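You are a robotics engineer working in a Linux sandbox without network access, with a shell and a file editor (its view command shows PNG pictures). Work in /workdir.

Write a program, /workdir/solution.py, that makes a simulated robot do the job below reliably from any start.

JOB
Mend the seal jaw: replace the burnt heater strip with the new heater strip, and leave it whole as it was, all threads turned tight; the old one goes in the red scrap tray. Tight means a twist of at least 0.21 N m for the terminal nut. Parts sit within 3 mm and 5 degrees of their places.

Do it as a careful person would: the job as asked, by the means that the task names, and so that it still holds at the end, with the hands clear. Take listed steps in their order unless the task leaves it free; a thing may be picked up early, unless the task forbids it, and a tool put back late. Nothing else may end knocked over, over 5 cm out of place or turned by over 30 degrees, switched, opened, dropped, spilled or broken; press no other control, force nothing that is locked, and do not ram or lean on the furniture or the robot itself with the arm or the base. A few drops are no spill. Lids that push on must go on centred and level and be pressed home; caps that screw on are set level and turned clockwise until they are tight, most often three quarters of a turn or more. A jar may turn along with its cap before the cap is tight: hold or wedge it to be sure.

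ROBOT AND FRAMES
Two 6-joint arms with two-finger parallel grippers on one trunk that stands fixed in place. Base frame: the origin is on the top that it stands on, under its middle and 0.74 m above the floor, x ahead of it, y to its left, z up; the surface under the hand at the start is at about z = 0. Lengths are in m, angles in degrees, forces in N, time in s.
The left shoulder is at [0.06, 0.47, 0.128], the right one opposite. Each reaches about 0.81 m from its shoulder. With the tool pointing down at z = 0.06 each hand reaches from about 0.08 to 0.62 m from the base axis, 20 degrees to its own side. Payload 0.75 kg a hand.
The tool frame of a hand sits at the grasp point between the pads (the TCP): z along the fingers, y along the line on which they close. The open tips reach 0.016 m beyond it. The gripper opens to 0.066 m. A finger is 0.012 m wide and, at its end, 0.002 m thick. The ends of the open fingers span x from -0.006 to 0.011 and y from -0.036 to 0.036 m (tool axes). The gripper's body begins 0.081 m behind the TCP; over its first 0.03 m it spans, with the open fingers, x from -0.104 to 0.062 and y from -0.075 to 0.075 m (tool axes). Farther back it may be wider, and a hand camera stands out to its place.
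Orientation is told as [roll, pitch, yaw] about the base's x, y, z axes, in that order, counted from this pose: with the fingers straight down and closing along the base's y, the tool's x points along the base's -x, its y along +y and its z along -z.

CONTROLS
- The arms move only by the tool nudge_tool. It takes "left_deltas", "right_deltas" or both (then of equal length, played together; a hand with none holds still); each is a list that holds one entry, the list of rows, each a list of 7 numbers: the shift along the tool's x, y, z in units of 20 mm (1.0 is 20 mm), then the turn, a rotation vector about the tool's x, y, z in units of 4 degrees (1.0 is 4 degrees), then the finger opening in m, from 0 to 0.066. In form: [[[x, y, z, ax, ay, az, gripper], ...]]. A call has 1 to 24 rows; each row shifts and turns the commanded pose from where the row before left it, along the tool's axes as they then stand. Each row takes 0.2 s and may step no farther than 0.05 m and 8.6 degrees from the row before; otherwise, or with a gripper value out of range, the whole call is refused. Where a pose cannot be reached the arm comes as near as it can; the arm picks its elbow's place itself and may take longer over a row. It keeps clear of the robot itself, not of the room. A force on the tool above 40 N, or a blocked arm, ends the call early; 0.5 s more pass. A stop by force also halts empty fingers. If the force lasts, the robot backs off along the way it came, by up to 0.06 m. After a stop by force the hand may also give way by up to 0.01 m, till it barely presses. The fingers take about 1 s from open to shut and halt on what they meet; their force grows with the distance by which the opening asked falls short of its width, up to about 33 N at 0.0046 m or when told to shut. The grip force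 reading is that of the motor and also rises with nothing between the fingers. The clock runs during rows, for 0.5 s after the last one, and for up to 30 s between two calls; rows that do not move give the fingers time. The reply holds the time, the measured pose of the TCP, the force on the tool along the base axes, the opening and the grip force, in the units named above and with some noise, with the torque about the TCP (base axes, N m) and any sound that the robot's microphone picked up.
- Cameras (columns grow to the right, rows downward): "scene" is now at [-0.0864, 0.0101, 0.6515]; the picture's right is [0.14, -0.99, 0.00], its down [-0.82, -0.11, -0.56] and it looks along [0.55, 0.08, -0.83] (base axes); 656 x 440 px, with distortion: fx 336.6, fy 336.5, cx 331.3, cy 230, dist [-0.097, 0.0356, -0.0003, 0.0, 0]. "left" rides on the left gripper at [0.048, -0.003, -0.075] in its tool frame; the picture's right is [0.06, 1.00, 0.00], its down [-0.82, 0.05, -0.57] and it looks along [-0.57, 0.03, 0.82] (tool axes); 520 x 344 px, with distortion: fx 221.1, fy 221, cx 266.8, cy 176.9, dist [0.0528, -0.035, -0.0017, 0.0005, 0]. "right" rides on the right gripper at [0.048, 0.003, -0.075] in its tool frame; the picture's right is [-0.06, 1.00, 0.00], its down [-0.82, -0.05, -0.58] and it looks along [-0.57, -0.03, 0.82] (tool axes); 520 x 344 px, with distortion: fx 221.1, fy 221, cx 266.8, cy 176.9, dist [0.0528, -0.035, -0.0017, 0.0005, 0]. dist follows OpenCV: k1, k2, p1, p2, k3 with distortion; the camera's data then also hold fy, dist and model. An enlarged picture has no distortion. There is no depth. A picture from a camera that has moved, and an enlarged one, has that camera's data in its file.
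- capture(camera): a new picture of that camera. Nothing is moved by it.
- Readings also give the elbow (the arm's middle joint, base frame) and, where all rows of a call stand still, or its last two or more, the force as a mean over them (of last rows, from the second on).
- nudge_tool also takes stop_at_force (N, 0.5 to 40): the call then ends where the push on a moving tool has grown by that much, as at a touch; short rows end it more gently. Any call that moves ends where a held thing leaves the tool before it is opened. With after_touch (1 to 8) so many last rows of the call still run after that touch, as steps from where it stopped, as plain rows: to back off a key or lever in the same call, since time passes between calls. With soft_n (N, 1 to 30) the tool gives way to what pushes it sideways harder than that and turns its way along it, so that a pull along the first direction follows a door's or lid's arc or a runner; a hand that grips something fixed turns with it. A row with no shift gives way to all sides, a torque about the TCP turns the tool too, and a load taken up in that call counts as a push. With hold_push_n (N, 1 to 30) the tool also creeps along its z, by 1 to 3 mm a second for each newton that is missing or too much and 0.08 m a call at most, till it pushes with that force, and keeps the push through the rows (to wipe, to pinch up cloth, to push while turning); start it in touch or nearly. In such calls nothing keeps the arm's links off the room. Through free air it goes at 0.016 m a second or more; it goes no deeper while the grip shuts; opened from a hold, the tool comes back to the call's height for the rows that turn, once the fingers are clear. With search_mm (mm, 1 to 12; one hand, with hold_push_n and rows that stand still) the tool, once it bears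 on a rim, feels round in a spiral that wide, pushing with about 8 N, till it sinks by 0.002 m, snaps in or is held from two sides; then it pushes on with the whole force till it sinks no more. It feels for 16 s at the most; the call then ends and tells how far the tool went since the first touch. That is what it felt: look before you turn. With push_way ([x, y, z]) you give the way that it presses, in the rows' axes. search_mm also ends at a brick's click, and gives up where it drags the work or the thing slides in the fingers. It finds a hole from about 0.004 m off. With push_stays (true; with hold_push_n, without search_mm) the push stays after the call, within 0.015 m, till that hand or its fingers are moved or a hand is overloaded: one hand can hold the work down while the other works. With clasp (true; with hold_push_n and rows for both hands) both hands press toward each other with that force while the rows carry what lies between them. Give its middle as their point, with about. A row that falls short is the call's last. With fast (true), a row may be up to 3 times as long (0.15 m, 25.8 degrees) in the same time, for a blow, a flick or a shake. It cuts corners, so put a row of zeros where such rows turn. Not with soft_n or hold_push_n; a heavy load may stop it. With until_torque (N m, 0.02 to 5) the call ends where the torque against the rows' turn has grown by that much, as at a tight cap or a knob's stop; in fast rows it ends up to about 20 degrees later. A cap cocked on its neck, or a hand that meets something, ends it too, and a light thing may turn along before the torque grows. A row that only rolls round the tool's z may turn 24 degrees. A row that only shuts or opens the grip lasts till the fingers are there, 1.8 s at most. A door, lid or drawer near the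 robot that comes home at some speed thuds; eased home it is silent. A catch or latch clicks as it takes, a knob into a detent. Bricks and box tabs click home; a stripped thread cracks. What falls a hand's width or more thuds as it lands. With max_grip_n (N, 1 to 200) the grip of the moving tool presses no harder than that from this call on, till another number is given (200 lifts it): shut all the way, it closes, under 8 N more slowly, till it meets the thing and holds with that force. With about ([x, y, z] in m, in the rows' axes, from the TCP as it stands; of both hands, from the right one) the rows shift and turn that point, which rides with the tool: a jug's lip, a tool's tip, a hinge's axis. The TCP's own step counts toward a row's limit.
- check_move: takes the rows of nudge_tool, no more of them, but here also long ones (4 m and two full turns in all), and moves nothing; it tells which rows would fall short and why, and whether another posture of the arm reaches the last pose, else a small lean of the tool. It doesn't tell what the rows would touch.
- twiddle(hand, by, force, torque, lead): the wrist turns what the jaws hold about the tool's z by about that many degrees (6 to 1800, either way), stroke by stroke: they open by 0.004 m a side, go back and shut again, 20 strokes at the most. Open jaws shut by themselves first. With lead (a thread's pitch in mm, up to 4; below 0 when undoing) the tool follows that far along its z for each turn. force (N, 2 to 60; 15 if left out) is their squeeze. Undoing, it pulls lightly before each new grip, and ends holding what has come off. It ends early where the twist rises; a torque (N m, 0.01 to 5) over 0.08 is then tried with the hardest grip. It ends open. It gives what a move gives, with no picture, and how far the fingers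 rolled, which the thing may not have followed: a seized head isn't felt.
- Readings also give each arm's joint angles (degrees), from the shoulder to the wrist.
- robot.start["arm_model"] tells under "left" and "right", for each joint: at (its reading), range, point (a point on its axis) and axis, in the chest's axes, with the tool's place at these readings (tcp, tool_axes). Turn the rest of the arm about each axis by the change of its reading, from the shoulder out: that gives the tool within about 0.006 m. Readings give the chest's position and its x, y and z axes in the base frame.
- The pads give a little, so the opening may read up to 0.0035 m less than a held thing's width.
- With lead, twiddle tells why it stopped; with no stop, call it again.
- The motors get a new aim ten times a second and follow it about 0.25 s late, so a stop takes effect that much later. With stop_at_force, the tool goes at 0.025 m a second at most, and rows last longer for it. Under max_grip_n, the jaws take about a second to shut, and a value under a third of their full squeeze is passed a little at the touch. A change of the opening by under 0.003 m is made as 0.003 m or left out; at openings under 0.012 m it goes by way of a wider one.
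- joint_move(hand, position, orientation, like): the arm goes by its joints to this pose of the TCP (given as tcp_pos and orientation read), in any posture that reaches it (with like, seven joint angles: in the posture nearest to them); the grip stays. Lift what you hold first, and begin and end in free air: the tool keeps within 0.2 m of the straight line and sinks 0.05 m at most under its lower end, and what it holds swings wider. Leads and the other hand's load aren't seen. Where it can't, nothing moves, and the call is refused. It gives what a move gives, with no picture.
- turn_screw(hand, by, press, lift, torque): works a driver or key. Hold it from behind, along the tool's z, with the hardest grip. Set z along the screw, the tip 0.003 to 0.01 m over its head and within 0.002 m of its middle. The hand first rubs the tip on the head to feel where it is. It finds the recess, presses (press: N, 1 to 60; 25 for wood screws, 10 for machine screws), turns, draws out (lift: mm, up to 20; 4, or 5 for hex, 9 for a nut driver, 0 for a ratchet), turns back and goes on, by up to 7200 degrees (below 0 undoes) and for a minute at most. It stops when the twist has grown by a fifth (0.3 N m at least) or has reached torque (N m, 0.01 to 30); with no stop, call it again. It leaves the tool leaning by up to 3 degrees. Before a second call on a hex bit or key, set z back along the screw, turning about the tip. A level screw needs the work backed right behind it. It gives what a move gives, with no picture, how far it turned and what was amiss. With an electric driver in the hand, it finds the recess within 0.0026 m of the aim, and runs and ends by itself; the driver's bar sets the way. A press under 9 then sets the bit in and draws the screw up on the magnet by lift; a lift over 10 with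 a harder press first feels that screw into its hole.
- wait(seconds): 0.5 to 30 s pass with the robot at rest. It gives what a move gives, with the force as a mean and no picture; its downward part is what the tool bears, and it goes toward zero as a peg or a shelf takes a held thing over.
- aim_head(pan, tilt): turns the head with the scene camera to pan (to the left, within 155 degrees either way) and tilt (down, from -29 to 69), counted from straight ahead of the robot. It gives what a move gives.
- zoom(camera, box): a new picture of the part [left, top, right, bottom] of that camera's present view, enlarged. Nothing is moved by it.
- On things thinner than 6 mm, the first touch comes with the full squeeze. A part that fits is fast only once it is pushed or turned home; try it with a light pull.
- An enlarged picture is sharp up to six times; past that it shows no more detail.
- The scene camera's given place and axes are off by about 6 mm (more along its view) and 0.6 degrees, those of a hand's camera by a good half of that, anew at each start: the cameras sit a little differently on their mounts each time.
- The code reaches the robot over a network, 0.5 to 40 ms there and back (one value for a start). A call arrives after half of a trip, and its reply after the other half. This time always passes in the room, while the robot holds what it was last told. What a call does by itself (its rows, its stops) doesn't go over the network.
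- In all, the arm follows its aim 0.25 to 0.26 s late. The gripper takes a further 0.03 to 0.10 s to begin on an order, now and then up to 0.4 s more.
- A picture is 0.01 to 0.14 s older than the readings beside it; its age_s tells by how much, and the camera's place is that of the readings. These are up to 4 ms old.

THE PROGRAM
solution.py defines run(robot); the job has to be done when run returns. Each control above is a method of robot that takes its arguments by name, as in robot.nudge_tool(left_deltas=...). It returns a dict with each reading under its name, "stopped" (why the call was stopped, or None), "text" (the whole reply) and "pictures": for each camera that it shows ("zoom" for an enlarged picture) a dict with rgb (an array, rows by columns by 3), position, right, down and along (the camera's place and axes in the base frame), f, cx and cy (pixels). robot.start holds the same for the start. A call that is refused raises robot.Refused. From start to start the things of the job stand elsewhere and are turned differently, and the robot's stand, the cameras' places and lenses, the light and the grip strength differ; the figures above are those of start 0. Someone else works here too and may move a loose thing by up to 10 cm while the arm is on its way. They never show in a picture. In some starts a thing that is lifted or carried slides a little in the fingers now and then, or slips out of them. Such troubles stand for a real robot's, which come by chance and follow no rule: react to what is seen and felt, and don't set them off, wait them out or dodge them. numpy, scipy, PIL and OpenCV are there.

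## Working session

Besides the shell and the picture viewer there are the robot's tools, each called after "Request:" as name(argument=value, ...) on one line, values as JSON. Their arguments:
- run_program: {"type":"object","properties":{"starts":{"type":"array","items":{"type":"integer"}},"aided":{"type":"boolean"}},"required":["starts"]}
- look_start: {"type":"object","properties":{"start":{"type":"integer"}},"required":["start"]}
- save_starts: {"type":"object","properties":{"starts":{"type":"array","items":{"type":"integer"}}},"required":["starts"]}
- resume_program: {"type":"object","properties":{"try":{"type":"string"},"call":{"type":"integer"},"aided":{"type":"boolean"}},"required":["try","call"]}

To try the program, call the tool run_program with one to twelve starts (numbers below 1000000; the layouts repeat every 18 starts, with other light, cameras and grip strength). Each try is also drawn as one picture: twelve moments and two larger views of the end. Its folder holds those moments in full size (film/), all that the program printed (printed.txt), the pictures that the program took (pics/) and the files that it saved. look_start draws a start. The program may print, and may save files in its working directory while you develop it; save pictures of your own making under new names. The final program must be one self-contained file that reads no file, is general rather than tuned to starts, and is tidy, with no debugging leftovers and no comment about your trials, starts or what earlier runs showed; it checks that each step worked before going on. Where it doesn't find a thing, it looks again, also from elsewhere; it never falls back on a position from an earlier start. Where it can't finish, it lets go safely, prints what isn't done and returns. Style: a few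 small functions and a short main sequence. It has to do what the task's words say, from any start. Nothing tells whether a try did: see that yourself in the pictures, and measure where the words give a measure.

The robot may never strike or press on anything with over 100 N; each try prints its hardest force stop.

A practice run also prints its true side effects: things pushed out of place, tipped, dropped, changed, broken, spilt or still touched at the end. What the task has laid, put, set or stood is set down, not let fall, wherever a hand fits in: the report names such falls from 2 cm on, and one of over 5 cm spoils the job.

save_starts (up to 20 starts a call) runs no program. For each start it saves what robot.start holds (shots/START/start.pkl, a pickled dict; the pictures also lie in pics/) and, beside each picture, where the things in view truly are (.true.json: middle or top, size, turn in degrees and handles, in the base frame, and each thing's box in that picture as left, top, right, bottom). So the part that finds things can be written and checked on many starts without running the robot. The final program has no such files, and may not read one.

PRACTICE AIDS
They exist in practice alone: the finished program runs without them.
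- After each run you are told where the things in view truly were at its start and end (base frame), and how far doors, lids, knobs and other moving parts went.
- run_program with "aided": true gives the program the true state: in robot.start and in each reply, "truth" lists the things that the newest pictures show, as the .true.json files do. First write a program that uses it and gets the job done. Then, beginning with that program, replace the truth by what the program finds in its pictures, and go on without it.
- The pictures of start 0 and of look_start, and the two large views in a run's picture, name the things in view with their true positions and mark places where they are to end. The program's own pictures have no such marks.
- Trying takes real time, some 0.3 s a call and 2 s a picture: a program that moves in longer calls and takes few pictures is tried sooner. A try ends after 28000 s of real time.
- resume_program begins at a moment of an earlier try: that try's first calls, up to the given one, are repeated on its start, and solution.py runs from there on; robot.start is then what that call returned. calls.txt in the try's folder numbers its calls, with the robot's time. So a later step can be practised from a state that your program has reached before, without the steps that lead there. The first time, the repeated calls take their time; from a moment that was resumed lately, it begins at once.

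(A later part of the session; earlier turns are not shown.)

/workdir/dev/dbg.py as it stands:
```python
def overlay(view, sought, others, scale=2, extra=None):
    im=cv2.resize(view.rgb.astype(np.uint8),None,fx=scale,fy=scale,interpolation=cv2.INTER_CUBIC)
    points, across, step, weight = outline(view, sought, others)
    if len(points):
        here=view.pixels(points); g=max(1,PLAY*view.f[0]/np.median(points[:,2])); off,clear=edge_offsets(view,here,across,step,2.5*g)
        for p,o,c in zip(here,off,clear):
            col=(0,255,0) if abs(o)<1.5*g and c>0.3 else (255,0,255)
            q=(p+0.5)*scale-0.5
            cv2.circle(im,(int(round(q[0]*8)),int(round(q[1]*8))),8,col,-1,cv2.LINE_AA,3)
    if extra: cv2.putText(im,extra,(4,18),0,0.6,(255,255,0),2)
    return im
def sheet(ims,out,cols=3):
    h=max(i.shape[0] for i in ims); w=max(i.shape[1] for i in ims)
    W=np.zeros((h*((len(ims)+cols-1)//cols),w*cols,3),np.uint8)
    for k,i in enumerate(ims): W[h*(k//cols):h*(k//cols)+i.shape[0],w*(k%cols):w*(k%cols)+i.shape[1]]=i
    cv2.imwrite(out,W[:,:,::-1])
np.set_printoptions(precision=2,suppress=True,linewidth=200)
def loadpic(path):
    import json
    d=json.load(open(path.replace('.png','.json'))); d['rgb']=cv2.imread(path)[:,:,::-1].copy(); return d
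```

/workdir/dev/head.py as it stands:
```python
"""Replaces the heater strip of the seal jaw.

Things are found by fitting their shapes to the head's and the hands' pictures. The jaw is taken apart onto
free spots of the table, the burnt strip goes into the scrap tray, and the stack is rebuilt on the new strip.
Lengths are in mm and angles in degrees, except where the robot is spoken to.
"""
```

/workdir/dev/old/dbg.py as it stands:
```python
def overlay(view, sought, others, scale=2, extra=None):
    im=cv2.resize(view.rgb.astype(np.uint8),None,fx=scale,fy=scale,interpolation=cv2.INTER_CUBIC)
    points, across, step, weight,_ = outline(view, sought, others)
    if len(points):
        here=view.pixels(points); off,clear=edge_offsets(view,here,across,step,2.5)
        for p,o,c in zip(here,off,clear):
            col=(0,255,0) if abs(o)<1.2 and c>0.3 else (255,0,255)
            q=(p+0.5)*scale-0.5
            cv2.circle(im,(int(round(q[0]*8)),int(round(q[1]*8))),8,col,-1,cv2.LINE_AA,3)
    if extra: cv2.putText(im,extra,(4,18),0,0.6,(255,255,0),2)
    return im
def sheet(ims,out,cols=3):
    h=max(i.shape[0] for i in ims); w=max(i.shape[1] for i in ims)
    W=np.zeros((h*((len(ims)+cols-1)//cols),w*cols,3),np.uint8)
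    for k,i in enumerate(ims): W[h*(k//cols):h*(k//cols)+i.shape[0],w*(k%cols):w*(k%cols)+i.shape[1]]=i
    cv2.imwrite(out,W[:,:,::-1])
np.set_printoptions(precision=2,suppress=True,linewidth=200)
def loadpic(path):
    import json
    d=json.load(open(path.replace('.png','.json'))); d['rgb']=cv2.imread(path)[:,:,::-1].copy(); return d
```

View /workdir/pics/m.png

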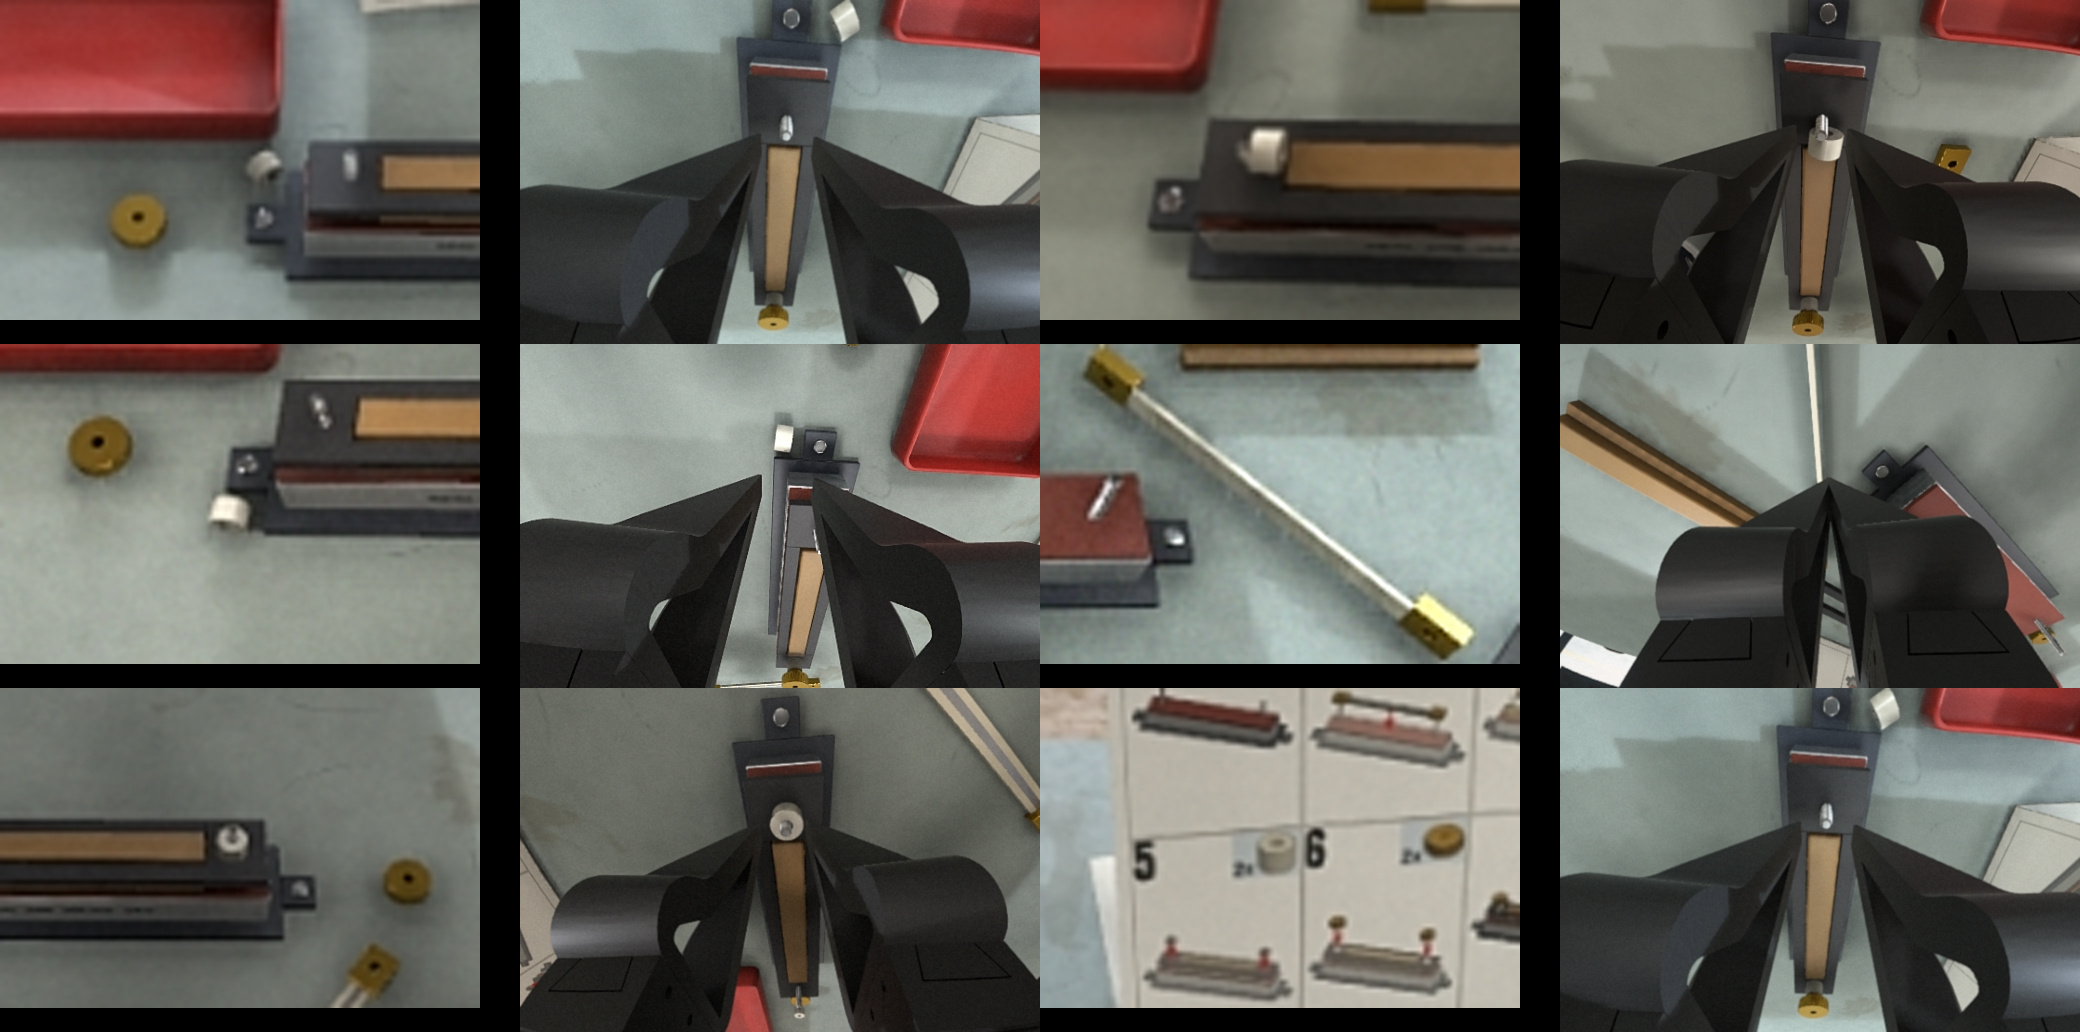

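```bash
cd /workdir; awk '/^DROP 200/,/^TROUBLE 423/' runs/035_start121/notes.txt | grep -vE "(TRAY|STRIP|NUT|AFAR) share" | cut -c1-135 | grep -vE "t=.* FRAME share 0.[0-3]" | head -70; echo; awk '/^DROP 225/,/^SLIP/' runs/035_start108/notes.txt | grep -vE "(TRAY|STRIP|AFAR) share" | cut -c1-150 | tail -16; grep -m3 stroke runs/035_start108/notes.txt;  grep stroke runs/035_start108/notes.txt | sed -n 14,17p
```

```text
DROP 200 frame at [ 292. -113.   64.] now [('clamp frame', [0.3, -0.101, 0.05], -90.0, 0)]
TROUBLE 201 the frame is not in the fingers
spot frame None
spot left bush (array([ 642.1 , -132.47,    0.08]), np.float64(-0.014304527135085239))
spot frame None
  [234] t=366.3 FRAME share 0.41 x [-0.47 -4.84 -0.14  0.15  0.02 -3.25] sd [2.2  0.72 1.62 0.47 0.45 0.66]
spot frame None
  [243] t=376.5 BASE+BURNT+COVER share 0.93 x [-0.42 -0.08  0.01  0.01 -0.05  0.07] sd [0.19 1.6  1.75 0.3  0.28 0.09]
  [243] t=376.5 FRAME share 0.54 x [-0.47 -0.17  0.18 -0.13  0.1   0.1 ] sd [0.37 0.83 1.81 0.9  0.68 0.21]
  [243] t=376.5 FRAME share 0.58 x [-1.33  1.86 -0.52  0.98 -0.32 -0.48] sd [0.2  1.24 2.   1.1  0.62 0.14]
TROUBLE 243 the frame is lost
spot frame None
spot left bush (array([ 642.1 , -132.68,    0.07]), np.float64(-0.018266793119580016))
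spot frame None
  [275] t=403.8 FRAME share 0.41 x [-0.46 -4.65 -0.18  0.15  0.04 -3.25] sd [2.2  0.73 1.63 0.47 0.45 0.66]
spot frame None
  [284] t=414.5 BASE+BURNT+COVER share 0.90 x [-0.1  -0.36  0.17  0.05 -0.07 -0.09] sd [0.16 1.49 1.59 0.32 0.29 0.09]
  [284] t=414.5 FRAME share 0.55 x [-0.46  0.1   0.18 -0.26  0.07  0.1 ] sd [0.62 0.81 1.8  0.9  0.7  0.35]
  [284] t=414.5 FRAME share 0.58 x [ -1.69  -2.48 -11.57  -6.88  -0.36  -0.73] sd [0.14 1.19 1.27 0.65 0.62 0.1 ]
  [284] t=414.5 FRAME share 0.60 x [-1.42  1.83 -0.6   1.03 -0.31 -0.49] sd [0.23 1.2  2.13 1.15 0.62 0.15]
found on jaw [-1.7  -2.47 16.43 -6.89 -0.32 -0.73]
fetch frame right [ 0. -0. 90.]
  [288] t=418.8 FRAME share 0.60 x [-0.2   0.47 -0.33 -0.11 -0.2   0.06] sd [0.18 1.42 1.49 0.88 0.63 0.13]
  [292] t=420.8 FRAME share 0.55 x [ 0.37  1.87 -2.83  0.41 -0.12  0.06] sd [0.18 0.99 1.08 0.6  0.56 0.11]
TROUBLE 292 the frame is not where it was
spot frame None
spot left bush (array([ 642.15, -132.64,    0.08]), np.float64(-0.030752198485327526))
spot frame None
  [324] t=450.1 FRAME share 0.41 x [-0.23 -4.98 -0.18  0.15  0.04 -3.25] sd [2.21 0.73 1.63 0.47 0.45 0.66]
spot frame None
  [333] t=461.6 BASE+BURNT+COVER share 0.91 x [ 0.02 -0.18  0.49  0.09 -0.1   0.03] sd [0.17 1.6  1.66 0.34 0.32 0.1 ]
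  [333] t=461.6 FRAME share 0.56 x [-0.42  0.23  0.   -0.26  0.18  0.13] sd [0.46 0.81 1.77 0.88 0.68 0.26]
  [333] t=461.6 FRAME share 0.60 x [-1.36  1.98 -0.85  1.07 -0.23 -0.46] sd [0.22 1.19 2.   1.08 0.62 0.14]
found on jaw [-1.35  1.85 12.88 -6.95 -0.22 -0.44]
fetch frame right [ 0. -0. 90.]
  [337] t=465.3 FRAME share 0.60 x [ 0.01 -0.47 -0.64  0.12 -0.09  0.1 ] sd [0.18 1.19 1.5  0.87 0.63 0.12]
  [341] t=467.3 FRAME share 0.61 x [ 0.17  0.47 -2.59  1.43 -0.03 -0.05] sd [0.16 0.85 0.88 0.52 0.55 0.1 ]
TROUBLE 347 the frame is not in the fingers
  [357] t=483.0 FRAME share 0.43 x [ 1.04 11.03 -0.08  0.23  0.02 -3.06] sd [2.18 0.52 1.6  0.46 0.45 0.66]
spot frame None
spot left bush (array([ 642.19, -132.52,    0.07]), np.float64(-0.027927908932534256))
spot frame None
  [380] t=503.9 FRAME share 0.41 x [-0.31 -4.59 -0.19  0.15  0.04 -3.25] sd [2.2  0.73 1.63 0.47 0.46 0.66]
spot frame None
  [389] t=513.7 BASE+BURNT+COVER share 0.94 x [-0.21  0.74  0.07 -0.14 -0.03  0.01] sd [0.18 1.45 1.5  0.3  0.32 0.09]
  [389] t=513.7 FRAME share 0.96 x [ 0.49 -1.77 -1.12  1.31 -0.06  0.45] sd [0.08 0.87 0.79 0.51 0.66 0.08]
  [389] t=513.7 FRAME share 0.62 x [-1.3   0.5   0.3   1.13 -0.47 -0.53] sd [0.21 1.16 1.94 1.08 0.61 0.14]
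found on jaw [ 0.48 -1.77 -1.12  1.31 -0.07  0.45]
fetch frame right [ 0. -0. 90.]
  [393] t=517.1 FRAME share 0.92 x [ 0.26 -0.41  0.28  0.14  0.07  0.09] sd [0.15 0.84 0.98 0.6  0.63 0.13]
  [397] t=518.8 FRAME share 0.90 x [ 0.66 -0.25  0.31  0.14 -0.01 -0.02] sd [0.26 0.72 0.93 0.52 0.58 0.15]
shut frame 43.2 [-0.22  0.   16.31] [-0.44  0.4   1.34]
  [403] t=524.0 FRAME share 0.59 x [ 0.34 -0.03  1.45 -1.09  0.02 -0.31] sd [0.12 0.59 0.39 0.25 0.19 0.08]
  [403] t=524.0 FRAME share 0.64 x [ 0.04  0.67  2.44 -1.72  0.01 -0.51] sd [0.05 0.66 0.18 0.15 0.19 0.04]
   draw [61.38 55.14] 0.0 0 [-0.48 -0.35 -0.77 -0.06  0.04 -0.12]
  [407] t=526.8 FRAME share 0.84 x [-0.02  0.15  0.11 -0.08  0.   -0.01] sd [0.04 0.4  0.14 0.11 0.18 0.04]
  [407] t=526.8 FRAME share 0.85 x [-0.03  0.2   0.11 -0.09  0.   -0.01] sd [0.04 0.43 0.14 0.12 0.18 0.04]
   draw [70.92 68.84] -1.7 1.2 [-0.24 -0.08 -2.05 -0.52  0.4   0.05]
  [411] t=529.5 FRAME share 0.91 x [ 0.    0.01  0.03 -0.02  0.    0.01] sd [0.04 0.4  0.14 0.11 0.18 0.04]
  [411] t=529.5 FRAME share 0.91 x [ 0.    0.01  0.03 -0.02  0.    0.01] sd [0.04 0.43 0.14 0.12 0.18 0.04]
   draw [79.95 78.21] -1.8 1.2 [ 0.04  1.04 -2.43 -0.48  0.33  0.13]
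lift [-0.14 -0.15  3.    0.47 -0.32 -0.23] 43.2
  [416] t=535.5 FRAME share 0.91 x [0.   0.   0.   0.01 0.01 0.01] sd [0.03 0.37 0.13 0.11 0.19 0.04]
  [416] t=535.5 FRAME share 0.91 x [0.   0.   0.   0.01 0.01 0.01] sd [0.03 0.4  0.14 0.12 0.19 0.04]
down frame [ 395. -260.    0.] -0.0 [-0.66 -0.84 -9.02 -0.13  0.19 -0.29] 43.2
TROUBLE 417 something lies where the frame was to go
lift [ 0.87 -0.2   2.36  0.29 -0.33 -0.08] 43.2
  [422] t=545.5 FRAME share 0.90 x [ 0.02 -0.14  0.09  0.06 -0.02  0.02] sd [0.03 0.37 0.13 0.13 0.19 0.04]
  [422] t=545.5 FRAME share 0.90 x [ 0.02 -0.17  0.1   0.06 -0.02  0.02] sd [0.03 0.39 0.14 0.13 0.19 0.04]
down frame [ 355. -495.    0.] -90.00000000000001 [-0.39  0.32 -9.01  0.02  0.3  -1.29] 43.2

  [251] t=387.3 NUT share 0.56 x [-0.12  0.59  0.05 -0.03  0.01 -0.01] sd [2.04 0.31 2.09 0.5  0.48 2.44]
  [252] t=387.3 NUT share 0.15 x [-6.66 -1.14 -0.02  0.   -0.03 -0.  ] sd [2.21 0.99 1.88 0.5  0.5  2.48]
  [253] t=387.3 NUT share 0.20 x [ 2.44  0.73  0.01  0.01  0.01 -0.  ] sd [2.28 0.87 1.92 0.5  0.5  2.49]
  [254] t=387.3 NUT share 0.44 x [-6.39 -1.22  0.    0.03 -0.03 -0.01] sd [1.95 0.41 2.04 0.49 0.48 2.41]
  [255] t=387.3 NUT share 0.40 x [-15.25   0.59  -0.1    0.01  -0.01   0.08] sd [2.23 0.7  1.9  0.5  0.49 2.47]
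  [256] t=387.3 NUT share 0.27 x [ 5.59 -2.03  0.02  0.02  0.02 -0.04] sd [2.3  0.51 1.97 0.5  0.5  2.48]
spot right nut None
  [259] t=393.4 BASE+BURNT+COVER+FRAME+B share 0.96 x [ 0.55 -0.14  0.13 -0.12  0.09  0.07] sd [0.15 0.1  0.29 0.15 0.13 0.06]
  [259] t=393.4 NUT share 0.95 x [-0.12  0.17 -0.85 -0.55  0.19 -0.03] sd [0.34 0.47 0.7  1.33 1.45 1.88]
  [259] t=393.4 NUT share 0.94 x [ 0.05 -0.37 -7.89 -0.92 -0.17  0.14] sd [0.35 0.5  0.73 1.33 1.45 1.88]
found on jaw [-0.12  0.17 -0.85 -0.55  0.19 -0.03]
fetch right nut right [ 5.5   5.5  89.88]
  [262] t=396.3 BASE+BURNT+COVER+FRAME+B share 0.97 x [ 0.14  0.15 -0.34 -0.05  0.02 -0.1 ] sd [0.07 0.09 0.24 0.11 0.07 0.07]
  [265] t=398.6 BASE+BURNT+COVER+FRAME+B share 0.96 x [-0.49  0.07 -0.   -0.05  0.07  0.  ] sd [0.07 0.08 0.19 0.09 0.07 0.06]
!! 268 ['time: 406.4', "right joints allow a turn about the tool's z of: [140.0, 0.0]", 'stopped in row 5 (right hand): the held thing left the tool; 
SLIP right nut from [153.07 -47.87  72.  ] at [129.32 -45.43  74.57] now [('terminal nut', [0.13, 0.328, 0.008], -60.0, 0), ('terminal nut', [0.15, -0
stroke 165 27.8 [ 0.76 -0.04 18.07] 0.04
stroke 329 29.0 [ 0.46 -0.44 18.31] 0.01
stroke 493 27.8 [ 0.55 -0.66 17.97] -0.09
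stroke 2304 29.0 [ 1.02  0.38 21.41] 0.0
stroke 163 29.3 [ 0.89  0.97 17.6 ] -0.03
stroke 326 28.1 [ 0.69  0.89 17.96] -0.06
stroke 489 29.3 [ 0.89  0.98 17.69] 0.0
```

```bash
cd /workdir; ls runs/035_start121/fit0243* runs/035_start121/fit0389*; python3 - <<'E'
import cv2,glob,numpy as np,re
def pick(c,k):
    fs=glob.glob(f'runs/035_start121/fit{c:04d}_*'); import os; fs.sort(key=os.path.getmtime); return fs
L=[]
import pickle
log=pickle.load(open('runs/035_start121/log.pkl','rb'))['log']
for c in (243,389):
    i=[k for k,e in enumerate(log) if e['call']==c][1]+1
    L.append(cv2.imread(f'runs/035_start121/fit{c:04d}_{i%10}.jpg'))
w=max(i.shape[1] for i in L); cv2.imwrite('pics/m.png',np.vstack([np.pad(i,((0,0),(0,w-i.shape[1]),(0,0))) for i in L]))
E
```

```text
runs/035_start121/fit0243_4.jpg
runs/035_start121/fit0243_5.jpg
runs/035_start121/fit0243_6.jpg
runs/035_start121/fit0243_7.jpg
runs/035_start121/fit0243_8.jpg
runs/035_start121/fit0389_3.jpg
runs/035_start121/fit0389_4.jpg
runs/035_start121/fit0389_5.jpg
runs/035_start121/fit0389_6.jpg
runs/035_start121/fit0389_7.jpg
```

View /workdir/pics/m.png

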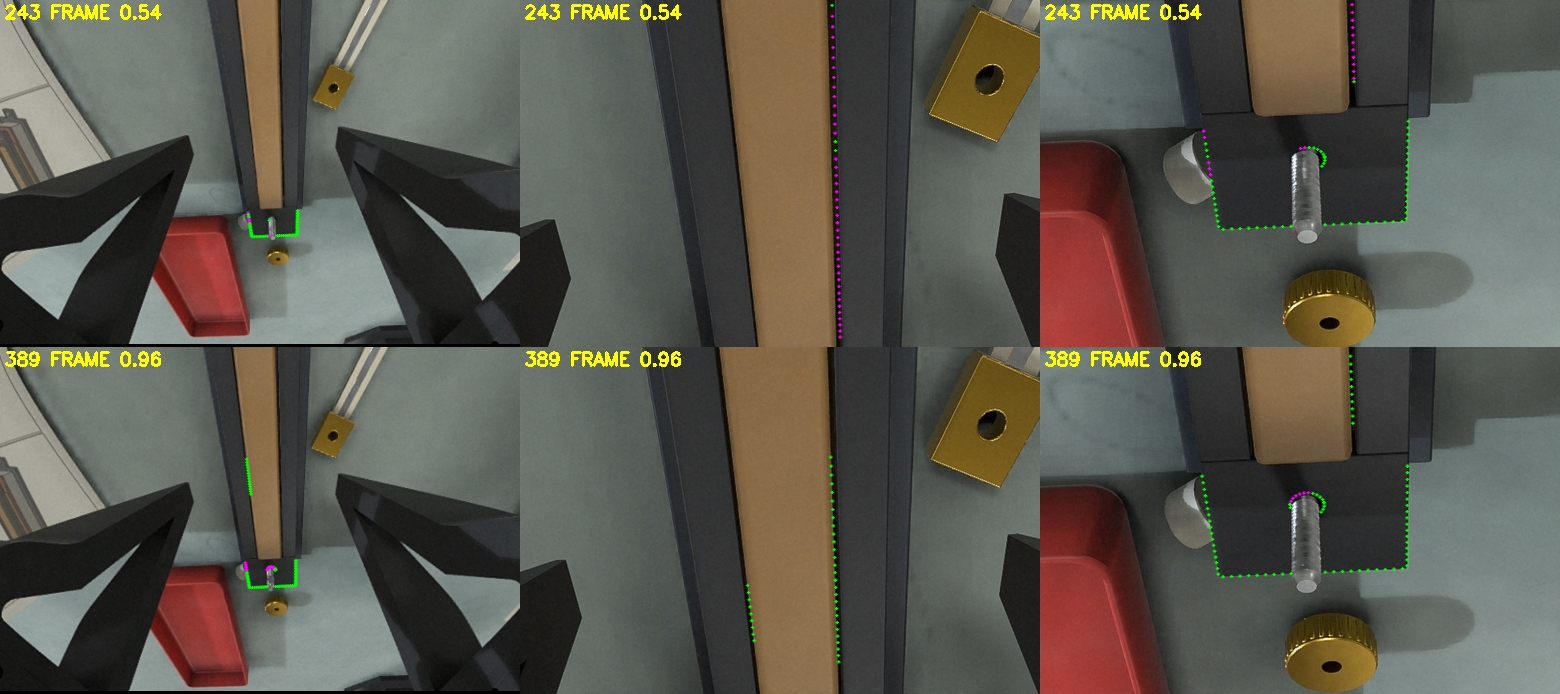

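```bash
cd /workdir && python3 final.py && wc -l solution.py dev/{head,geo,shapes,parts,vision,arm,job,main}.py && cat build.sh && cat final.py
```

```text
1267 lines; longest 132
  1266 solution.py
     6 dev/head.py
    58 dev/geo.py
    44 dev/shapes.py
    26 dev/parts.py
   219 dev/vision.py
   213 dev/arm.py
   717 dev/job.py
    11 dev/main.py
  2560 total
#!/bin/bash
# usage: build.sh main.py  -> dev build with logging
cd /workdir/dev; cat geo.py shapes.py parts.py vision.py arm.py job.py dbg.py devlog.py "$@" > ../solution.py
import re,ast
parts=[open(f'/workdir/dev/{f}.py').read().strip('\n') for f in 'geo shapes parts vision arm job main'.split()]
s=open('/workdir/dev/head.py').read()+parts[0]+'\n\n\n'+parts[1]+'\n\n\n'+'\n\n\n'.join(parts[2:])+'\n'
out=[l for l in s.split('\n') if not re.match(r'\s*((note|DEBUG\w*|checkpoint)\(|t0 = arm\.tool|robot = SPY)',l)]
s='\n'.join(out)
s=s.replace('        miss = arm.move(raised(part.place @ grip, -depth)','        arm.move(raised(part.place @ grip, -depth)')
s=re.sub(r'\n{4,}','\n\n\n',s)
ast.parse(s); open('/workdir/solution.py','w').write(s); print(len(out),'lines; longest',max(map(len,out)))
```

```bash
cd /workdir/dev && cat head.py geo.py shapes.py parts.py
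```

```text
"""Replaces the heater strip of the seal jaw.

Things are found by fitting their shapes to the head's and the hands' pictures. The jaw is taken apart onto
free spots of the table, the burnt strip goes into the scrap tray, and the stack is rebuilt on the new strip.
Lengths are in mm and angles in degrees, except where the robot is spoken to.
"""
from itertools import product

import cv2
import numpy as np
from scipy.spatial import ConvexHull
from scipy.spatial.transform import Rotation

inv, norm = np.linalg.inv, np.linalg.norm

# ---------------------------------------------------------------- poses (4 x 4, in mm)


def pose(at=(0, 0, 0), turn=(0, 0, 0)):
    """The pose with this origin and this rotation vector (degrees)."""
    T = np.eye(4)
    T[:3, :3] = Rotation.from_rotvec(np.array(turn, float), degrees=True).as_matrix()
    T[:3, 3] = at
    return T


def turn_of(T):
    return Rotation.from_matrix(T[:3, :3]).as_rotvec(degrees=True)


def yaw_of(T):
    return np.degrees(np.arctan2(-T[0, 1], T[1, 1]))


def carry(T, points):
    return np.asarray(points) @ T[:3, :3].T + T[:3, 3]


def unit(v):
    return v / (np.linalg.norm(v, axis=-1, keepdims=True) + 1e-12)


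def gap(A, B):
    """Shift and turn, in base axes, that take pose A to pose B."""
    return np.r_[B[:3, 3] - A[:3, 3], turn_of(B @ inv(A))]


def shifted(T, by):
    """Pose T shifted in base axes and, with six numbers, turned about its own origin."""
    return pose(T[:3, 3] + by[:3], by[3:] if len(by) > 3 else (0, 0, 0)) @ pose(-T[:3, 3]) @ T


def raised(T, by):
    return pose((0, 0, by)) @ T


def flat(T):
    return pose(T[:3, 3], (0, 0, yaw_of(T)))


def spread(*sigmas):
    return np.diag(np.array(sigmas, float) ** 2)


# ---------------------------------------------------------------- shapes of the things

PAINTS = dict(table=(140, 150, 138), plate=(62, 66, 76), body=(135, 135, 135), rubber=(145, 62, 50),
              frame=(52, 51, 53), shade=(16, 16, 16), cloth=(185, 140, 85),
              brass=(160, 122, 28), hole=(50, 36, 10), ceramic=(205, 200, 185), dim=(118, 114, 104), steel=(165, 165, 170),
              mica=(235, 222, 190), soot=(58, 54, 50), tarnish=(66, 50, 26),
              tray=(170, 45, 45), finger=(30, 30, 30), unknown=(1, 1, 1))
PAINT = {name: k for k, name in enumerate(PAINTS)}


class Solid:
    """A convex piece of one colour: its bounding planes and points along its edges."""

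    def __init__(self, corners, paint):
        corners = np.array(corners, float)
        self.paint = PAINT[paint]
        planes = ConvexHull(corners).equations
        self.planes = planes[np.unique(planes.round(4) + 0.0, axis=0, return_index=True)[1]]
        on = (abs(corners @ self.planes[:, :3].T + self.planes[:, 3]) < 1e-3).astype(int)
        points, ways = [], []
        for a, b in zip(*np.nonzero(np.triu(on @ on.T >= 2, 1))):
            n = int(np.ceil(norm(corners[b] - corners[a]) / 2))
            points += [corners[a] + (corners[b] - corners[a]) * (k + 0.5) / n for k in range(n)]
            ways += [(corners[b] - corners[a]) / n] * n
        self.points, self.ways = np.array(points), np.array(ways)


def box(x, y, z, paint):
    """A box; x and y are half sizes or (from, to)."""
    x, y = [(-v, v) if np.isscalar(v) else v for v in (x, y)]
    return Solid([(a, b, c) for a in x for b in y for c in z], paint)


def disc(radius, z, paint, y=0, top=None):
    """An upright cylinder, or a cone that narrows to the radius top."""
    turns = np.arange(24) * np.pi / 12
    return Solid([(r * np.cos(a), y + r * np.sin(a), h) for a in turns
                  for r, h in zip((radius, top or radius), z)], paint)


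def edge_points(shape):
    return np.vstack([solid.points for solid in shape])


def fingers(opening, paint="unknown"):
    tip = [(x, y, 16) for x in (-1, 9) for y in (0, 1.4)] + [(x, y, -30) for x in (-17.7, 18.5) for y in (4.7, 21)]
    root = [(x, y, z) for x, z in ((-20, -22), (22, -22), (-30, -60), (26, -60)) for y in (4, 60)]
    if paint == "unknown":
        tip = [(x + np.sign(x - 4), y + (1 if y in (1.4, 21) else -0.7), z + 1) for x, y, z in tip]
    return [Solid([(x, side * (opening / 2 + y), z) for x, y, z in corners], colour)
            for side in (-1, 1) for corners, colour in ((tip, paint), (root, "unknown"))]


def strip(middle, ends, underside):
    return [box(7, 86, (underside, 3.7), middle)] + [solid for y in (-100, 100) for solid in (
        box(11, (y - 14, y + 14), (0, 10), ends), disc(3.6, (9, 10.02), "hole", y))]


BASE = [box(35, 135, (0, 5.7), "plate"), box(11.9, 157, (0, 6), "plate"),
        box(23, 125, (5.7, 31.6), "body"), box(22, 124, (31.6, 36), "rubber")]
BASE += [solid for y in (-1, 1) for solid in (disc(4.7, (6, 9), "steel", 147 * y), disc(3, (36, 72.6), "steel", 100 * y))]
STRIP, BURNT = strip("mica", "brass", 3), strip("soot", "tarnish", 0)
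COVER = [box(17.93, 83.7, (0, 9.8), "cloth"), box(9.9, 83.6, (9.8, 20.7), "cloth")]
FRAME = [box(x, 85, (0, 8), "frame") for x in ((-22, -11), (11, 22))]
FRAME += [solid for y in (-1, 1) for solid in (box(22, (85 * y, 122 * y), (0, 8), "frame"), disc(3.8, (7, 8.02), "shade", 100 * y))]
BUSH = [disc(9, (0, 12), "ceramic"), disc(3.6, (11, 12.02), "hole")]
BUSH_FROM_AFAR = [disc(9, (0, 11.9), "dim"), disc(9, (11.8, 12), "ceramic"), BUSH[1]]
NUT = [disc(8.7, (0, 5), "brass"), disc(15, (5, 15), "brass"), disc(3.3, (14, 15.02), "hole")]
TRAY = [box(53, 138, (0, 4), "tray")] + [box(x, 138, (0, 30), "tray") for x in ((-53, -50), (50, 53))]
TRAY += [box(53, y, (0, 30), "tray") for y in ((-138, -135), (135, 138))]
```

```bash
cd /workdir/dev && cat vision.py
```

```text
# ---------------------------------------------------------------- fitting shapes to pictures

def tones(rgb):
    """Brightness and two hues, on a logarithmic scale so that steps do not depend on the light."""
    mix = np.array([[0.35, 0.55, 0.1], [1.3, -1.3, 0], [0.5, 0.5, -1]], np.float32)
    return np.log(np.asarray(rgb, np.float32) + 14) @ mix.T


GAMMA, BLOOM, PLAY, SEEN, CLEAR = 2.2, 0.1, 0.45, 0.58, 0.74
TONES = tones(list(PAINTS.values()))


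class View:
    """A picture with its lens."""

    def __init__(self, picture):
        self.rgb = np.asarray(picture["rgb"], np.float32)
        self.f = np.array([picture["f"], picture.get("fy", picture["f"])])
        self.centre = np.array([picture["cx"], picture["cy"]])
        self.dist = np.array(picture.get("dist", np.zeros(5)), float)
        self.told = pose(np.array(picture["position"]) * 1000)
        axes = np.array([picture["right"], picture["down"], picture["along"]]).T
        self.told[:3, :3] = Rotation.from_matrix(axes).as_matrix()
        self.tones = tones(self.rgb)

    def pixels(self, points):
        """Where points given in the camera's axes appear."""
        x, y = (points[..., :2] / np.maximum(points[..., 2:], 1)).T
        k1, k2, p1, p2, k3 = self.dist
        r = np.minimum(x * x + y * y, 2.0)
        scale = 1 + r * (k1 + r * (k2 + r * k3))
        bent = [x * scale + 2 * p1 * x * y + p2 * (r + 2 * x * x),
                y * scale + 2 * p2 * x * y + p1 * (r + 2 * y * y)]
        return np.array(bent).T * self.f + self.centre

    def rays(self, pixels):
        lens = np.array([[self.f[0], 0, self.centre[0]], [0, self.f[1], self.centre[1]], [0, 0, 1]])
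        flat = cv2.undistortPoints(np.array(pixels, float).reshape(-1, 1, 2), lens, self.dist)[:, 0]
        return np.c_[flat, np.ones(len(flat))]

    def shows(self, points, margin=4):
        at = self.pixels(points)
        inside = (at > margin).all(-1) & (at < np.array(self.rgb.shape[1::-1]) - 1 - margin).all(-1)
        return inside & (points[..., 2] > 20) & (norm(points[..., :2], axis=-1) < 1.1 * points[..., 2])


def sample(image, at):
    at = np.ascontiguousarray(at, np.float32)
    return cv2.remap(image, at, None, cv2.INTER_LINEAR, borderMode=cv2.BORDER_REPLICATE)


def cast(rays, things):
    """Depth and paint of what each ray from the camera meets first; things are (shape, pose)."""
    depth, paint = np.full(len(rays), 1e4), np.full(len(rays), PAINT["table"])
    for shape, T in things:
        back = inv(T)
        local = (rays @ back[:3, :3].T).astype(np.float32)
        for solid in shape:
            normals = solid.planes[:, :3].astype(np.float32)
            rate = normals @ local.T + np.float32(1e-9)
            t = -(normals @ back[:3, 3] + solid.planes[:, 3]).astype(np.float32)[:, None] / rate
            enter, leave = np.where(rate < 0, t, -1e9).max(0), np.where(rate > 0, t, 1e9).min(0)
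            hit = (enter < leave) & (enter > 0) & (enter < depth)
            depth[hit], paint[hit] = enter[hit], solid.paint
    return depth, paint


def outline(view, sought, others):
    """The visible colour edges of the sought things: points, directions across them, steps of tone, weights.

    A fourth number of each step tells how far any other step will do, as with shiny or shaded things.
    """
    points = np.vstack([carry(T, edge_points(shape)) for shape, T in sought])
    ways = np.vstack([s.ways @ T[:3, :3].T for shape, T in sought for s in shape])
    keep = view.shows(points)
    points, ways = points[keep], ways[keep]
    along = view.pixels(points + ways / 2) - view.pixels(points - ways / 2)
    aside = unit(np.cross(points, ways)) * points[:, 2:] / view.f[0]
    across = unit(along[:, ::-1] * [1, -1])
    across *= np.sign(((view.pixels(points + aside) - view.pixels(points)) * across).sum(1))[:, None]
    rays = np.vstack([points + aside * k for k in (0.15, -0.15, 2, -2)])
    depth, paint = (v.reshape(4, -1) for v in cast(unit(rays), sought + others))
    keep = (paint[0] != paint[1]) & (paint[0] == paint[2]) & (paint[1] == paint[3])
    keep &= (abs(depth[:2].min(0) - norm(points, axis=1)) < 1.5) & (paint != PAINT["unknown"]).all(0)
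    step = TONES[paint[0]] - TONES[paint[1]]
    shiny, pale = ((paint[:2] == PAINT[name]).any(0) & (paint[:2] != PAINT["hole"]).all(0) for name in ("brass", "ceramic"))
    step[shiny, 0] *= 0.4
    keep &= norm(step, axis=1) > 0.3
    weight = np.minimum(norm(along, axis=1), 6) / 4
    return points[keep], across[keep], np.c_[step, 0.6 * (shiny | pale)][keep], weight[keep]


def slopes(view, points, pivot):
    """How the points move in the picture with a shift (mm) and a turn (degrees) of the pivot."""
    local, here = carry(inv(pivot), points), view.pixels(points)
    moves = [pivot @ pose(d[:3], d[3:]) for d in np.eye(6) * 0.01]
    return here, np.stack([view.pixels(carry(M, local)) - here for M in moves], -1) / 0.01


def agreement(seen, step):
    """0 to 1: how well the steps of tone in a picture agree with the expected ones."""
    rise = np.maximum((seen * unit(step[..., :3])).sum(-1), step[..., 3] * (norm(seen, axis=-1) - 0.05))
    return np.tanh(np.maximum(rise, 0) / (0.45 * np.minimum(norm(step[..., :3], axis=-1), 1)))


def search(view, sought, others, pivot, doubt):
    """Coarse search for the motion of the pivot that lays the outline on the picture."""
    rng = np.random.default_rng(0)
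    points, across, step, weight = outline(view, sought, others)
    if len(points) < 12:
        return np.zeros(6)
    pick = rng.choice(len(points), 200, p=weight / weight.sum())
    here, slope = slopes(view, points[pick], pivot)
    root = np.linalg.cholesky(doubt)
    slope, tries = slope @ root, rng.normal(size=(3000, 6))
    reach = np.sqrt((slope ** 2).sum((1, 2)).mean())
    for k in range(7):
        blur = max(reach * 0.25 * 0.62 ** k, 1.2)
        at = here + (tries @ slope.reshape(-1, 6).T).reshape(len(tries), -1, 2)
        image, aside = cv2.GaussianBlur(view.tones, (0, 0), blur * 0.6), across[pick] * blur * 1.2
        score = agreement(sample(image, at + aside) - sample(image, at - aside), step[pick]).mean(1)
        score -= 0.004 * (tries ** 2).sum(1)
        best = tries[np.argsort(-score)[:60]]
        noise = rng.multivariate_normal(np.zeros(6), np.cov(best.T) * 0.5, 1200)
        tries = np.vstack([best, best[rng.integers(0, 60, 1200) * rng.integers(0, 2, 1200)] + noise])
    return root @ best[0]


def edge_offsets(view, here, across, step, reach):
    """How far across each outline point the picture's own edge lies, and how clear it is."""
    t = np.arange(-reach - 1, reach + 1.01, 0.5)
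    along = across[:, ::-1] * [1, -1]
    at = here[:, None] + across[:, None] * t[:, None]
    rgb = sum(sample(view.rgb, at + along[:, None] * k) for k in (-1.5, -0.5, 0.5, 1.5)) / 4
    t = t[2:-2]
    clear = agreement(tones(rgb[:, 4:]) - tones(rgb[:, :-4]), step[:, None])
    light = (rgb / 255) ** GAMMA
    slope = norm(light[:, 4:] - light[:, :-4], axis=-1)
    peak = np.zeros_like(clear, bool)
    peak[:, 1:-1] = (slope[:, 1:-1] >= slope[:, 2:]) & (slope[:, 1:-1] > slope[:, :-2])
    score = peak * clear * slope ** 0.3 * np.exp(-0.5 * (t / reach) ** 2)
    k, n = np.clip(score.argmax(1), 1, len(t) - 2), np.arange(len(here))
    a, b, c = slope[n, k - 1], slope[n, k], slope[n, k + 1]
    between = 0.25 * np.clip((a - c) / np.minimum(a - 2 * b + c, -1e-9), -1, 1)
    return t[k] + between - BLOOM * np.tanh(3 * step[:, 0]), (peak * clear)[n, k]


def fit(views, sought, others, pivot, doubt, coarse=True):
    """Moves the sought things as one until their outline lies on the pictures of one camera pose.

    All poses are in the camera's axes; doubt is the covariance of the pivot's shift and turn.
    Returns that shift and turn, the share of the outline that was found, and the doubt that is left.
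    """
    x = search(views[0], sought, others, pivot, doubt) if coarse else np.zeros(6)
    for reach in (6, 4, 3, 2.5):
        moved, rows = pivot @ pose(x[:3], x[3:]), [np.zeros((0, 9))]
        now = [(shape, moved @ inv(pivot) @ T) for shape, T in sought]
        for view in views:
            points, across, step, weight = outline(view, now, others)
            if len(points):
                here, slope = slopes(view, points, moved)
                grain = max(1, PLAY * view.f[0] / np.median(points[:, 2]))
                off, clear = edge_offsets(view, here, across, step, reach * grain)
                rows.append(np.c_[np.einsum("ni,nij->nj", across, slope) / grain, off / grain, clear, weight])
        rows = np.vstack(rows)
        if len(rows) < 12:
            return np.zeros(6), 0.0, doubt
        A, (off, clear, weight), dx = rows[:, :6], rows[:, 6:].T, np.zeros(6)
        for _ in range(6):
            w = 0.5 * weight * clear / (1 + ((off - A @ dx) / (reach / 3.5)) ** 2) ** 2
            left = inv(A.T * w @ A + inv(doubt))
            dx = left @ (A.T @ (w * off) - inv(doubt) @ x)
        step = pose(x[:3], x[3:]) @ pose(dx[:3], dx[3:])
        x = np.r_[step[:3, 3], turn_of(step)]
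    found, telling = (abs(off - A @ dx) < 1.5) & (clear > 0.3), A[:, :2] ** 2 + 0.005 * (A[:, :2] ** 2).mean()
    each_way = min(np.average(found, weights=weight * w) for w in telling.T)
    return x, min(np.average(found, weights=weight), 1.5 * each_way), left


def ground(half_x, half_y, z, step):
    """A level grid of points round the origin."""
    x, y = np.meshgrid(*[np.arange(-(h // step), h // step + 1) * step for h in (half_x, half_y)], indexing="ij")
    return np.dstack([x, y, x * 0 + z])


def top_view(view, points, others):
    """The picture's tones at a grid of points; not a number out of view and where the other things appear."""
    flat, image = points.reshape(-1, 3), view.tones.copy()
    for corners in [view.pixels(carry(T, solid.points)) for shape, T in others for solid in shape]:
        cv2.fillConvexPoly(image, cv2.convexHull(corners.astype(np.int32)), (np.nan,) * 3)
    image = sample(image, view.pixels(flat).reshape(*points.shape[:2], 2))
    image[~view.shows(flat).reshape(points.shape[:2])] = np.nan
    return image


def ridges(image, blur):
    """Steps of tone down the rows and along the columns, with strong ones counting no more than clear ones."""
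    steps = np.nan_to_num(np.gradient(cv2.GaussianBlur(image, (0, 0), blur), axis=(0, 1)))
    return steps / np.sqrt(0.05 ** 2 + (steps ** 2).sum((0, 3), keepdims=True))


def scan(view, sought, others, middle, reach, yaws):
    """Level poses round the middle pose at which the picture looks most like the sought things, best first."""
    size = abs(np.vstack([carry(T, edge_points(shape)) for shape, T in sought])).max(0) * (1, 1, 0.7) + (10, 10, 0)
    wide, blur = reach + norm(size[:2]), 0.8 + norm(size[:2]) / 200
    top, found = top_view(view, carry(middle, ground(wide, wide, size[2], 2)), others), []
    for yaw in yaws:
        turned, patch = middle @ pose(turn=(0, 0, yaw)), ground(*size, 2)
        paints = cast(unit(carry(turned, patch).reshape(-1, 3)), [(shape, turned @ T) for shape, T in sought])[1]
        model = ridges(TONES[paints].reshape(patch.shape), blur)
        spin = cv2.getRotationMatrix2D((len(top) // 2,) * 2, -yaw, 1)
        image = ridges(cv2.warpAffine(top, spin, top.shape[:2], borderValue=(np.nan,) * 3), blur)
        score = sum(cv2.matchTemplate(a, b, cv2.TM_CCORR) for a, b in zip(image, model)) / (model ** 2).sum()
        for _ in range(4 if len(yaws) > 1 else 8):
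            k = np.array(np.unravel_index(score.argmax(), score.shape))
            found.append((score.max(), turned @ pose((*(2 * k + 1 - score.shape), 0))))
            cv2.circle(score, (int(k[1]), int(k[0])), 12, 0, -1)
    found = [T for _, T in sorted(found, key=lambda pair: -pair[0])]
    return [T for k, T in enumerate(found) if all(norm(T[:3, 3] - U[:3, 3]) > 20 for U in found[:k])]
```

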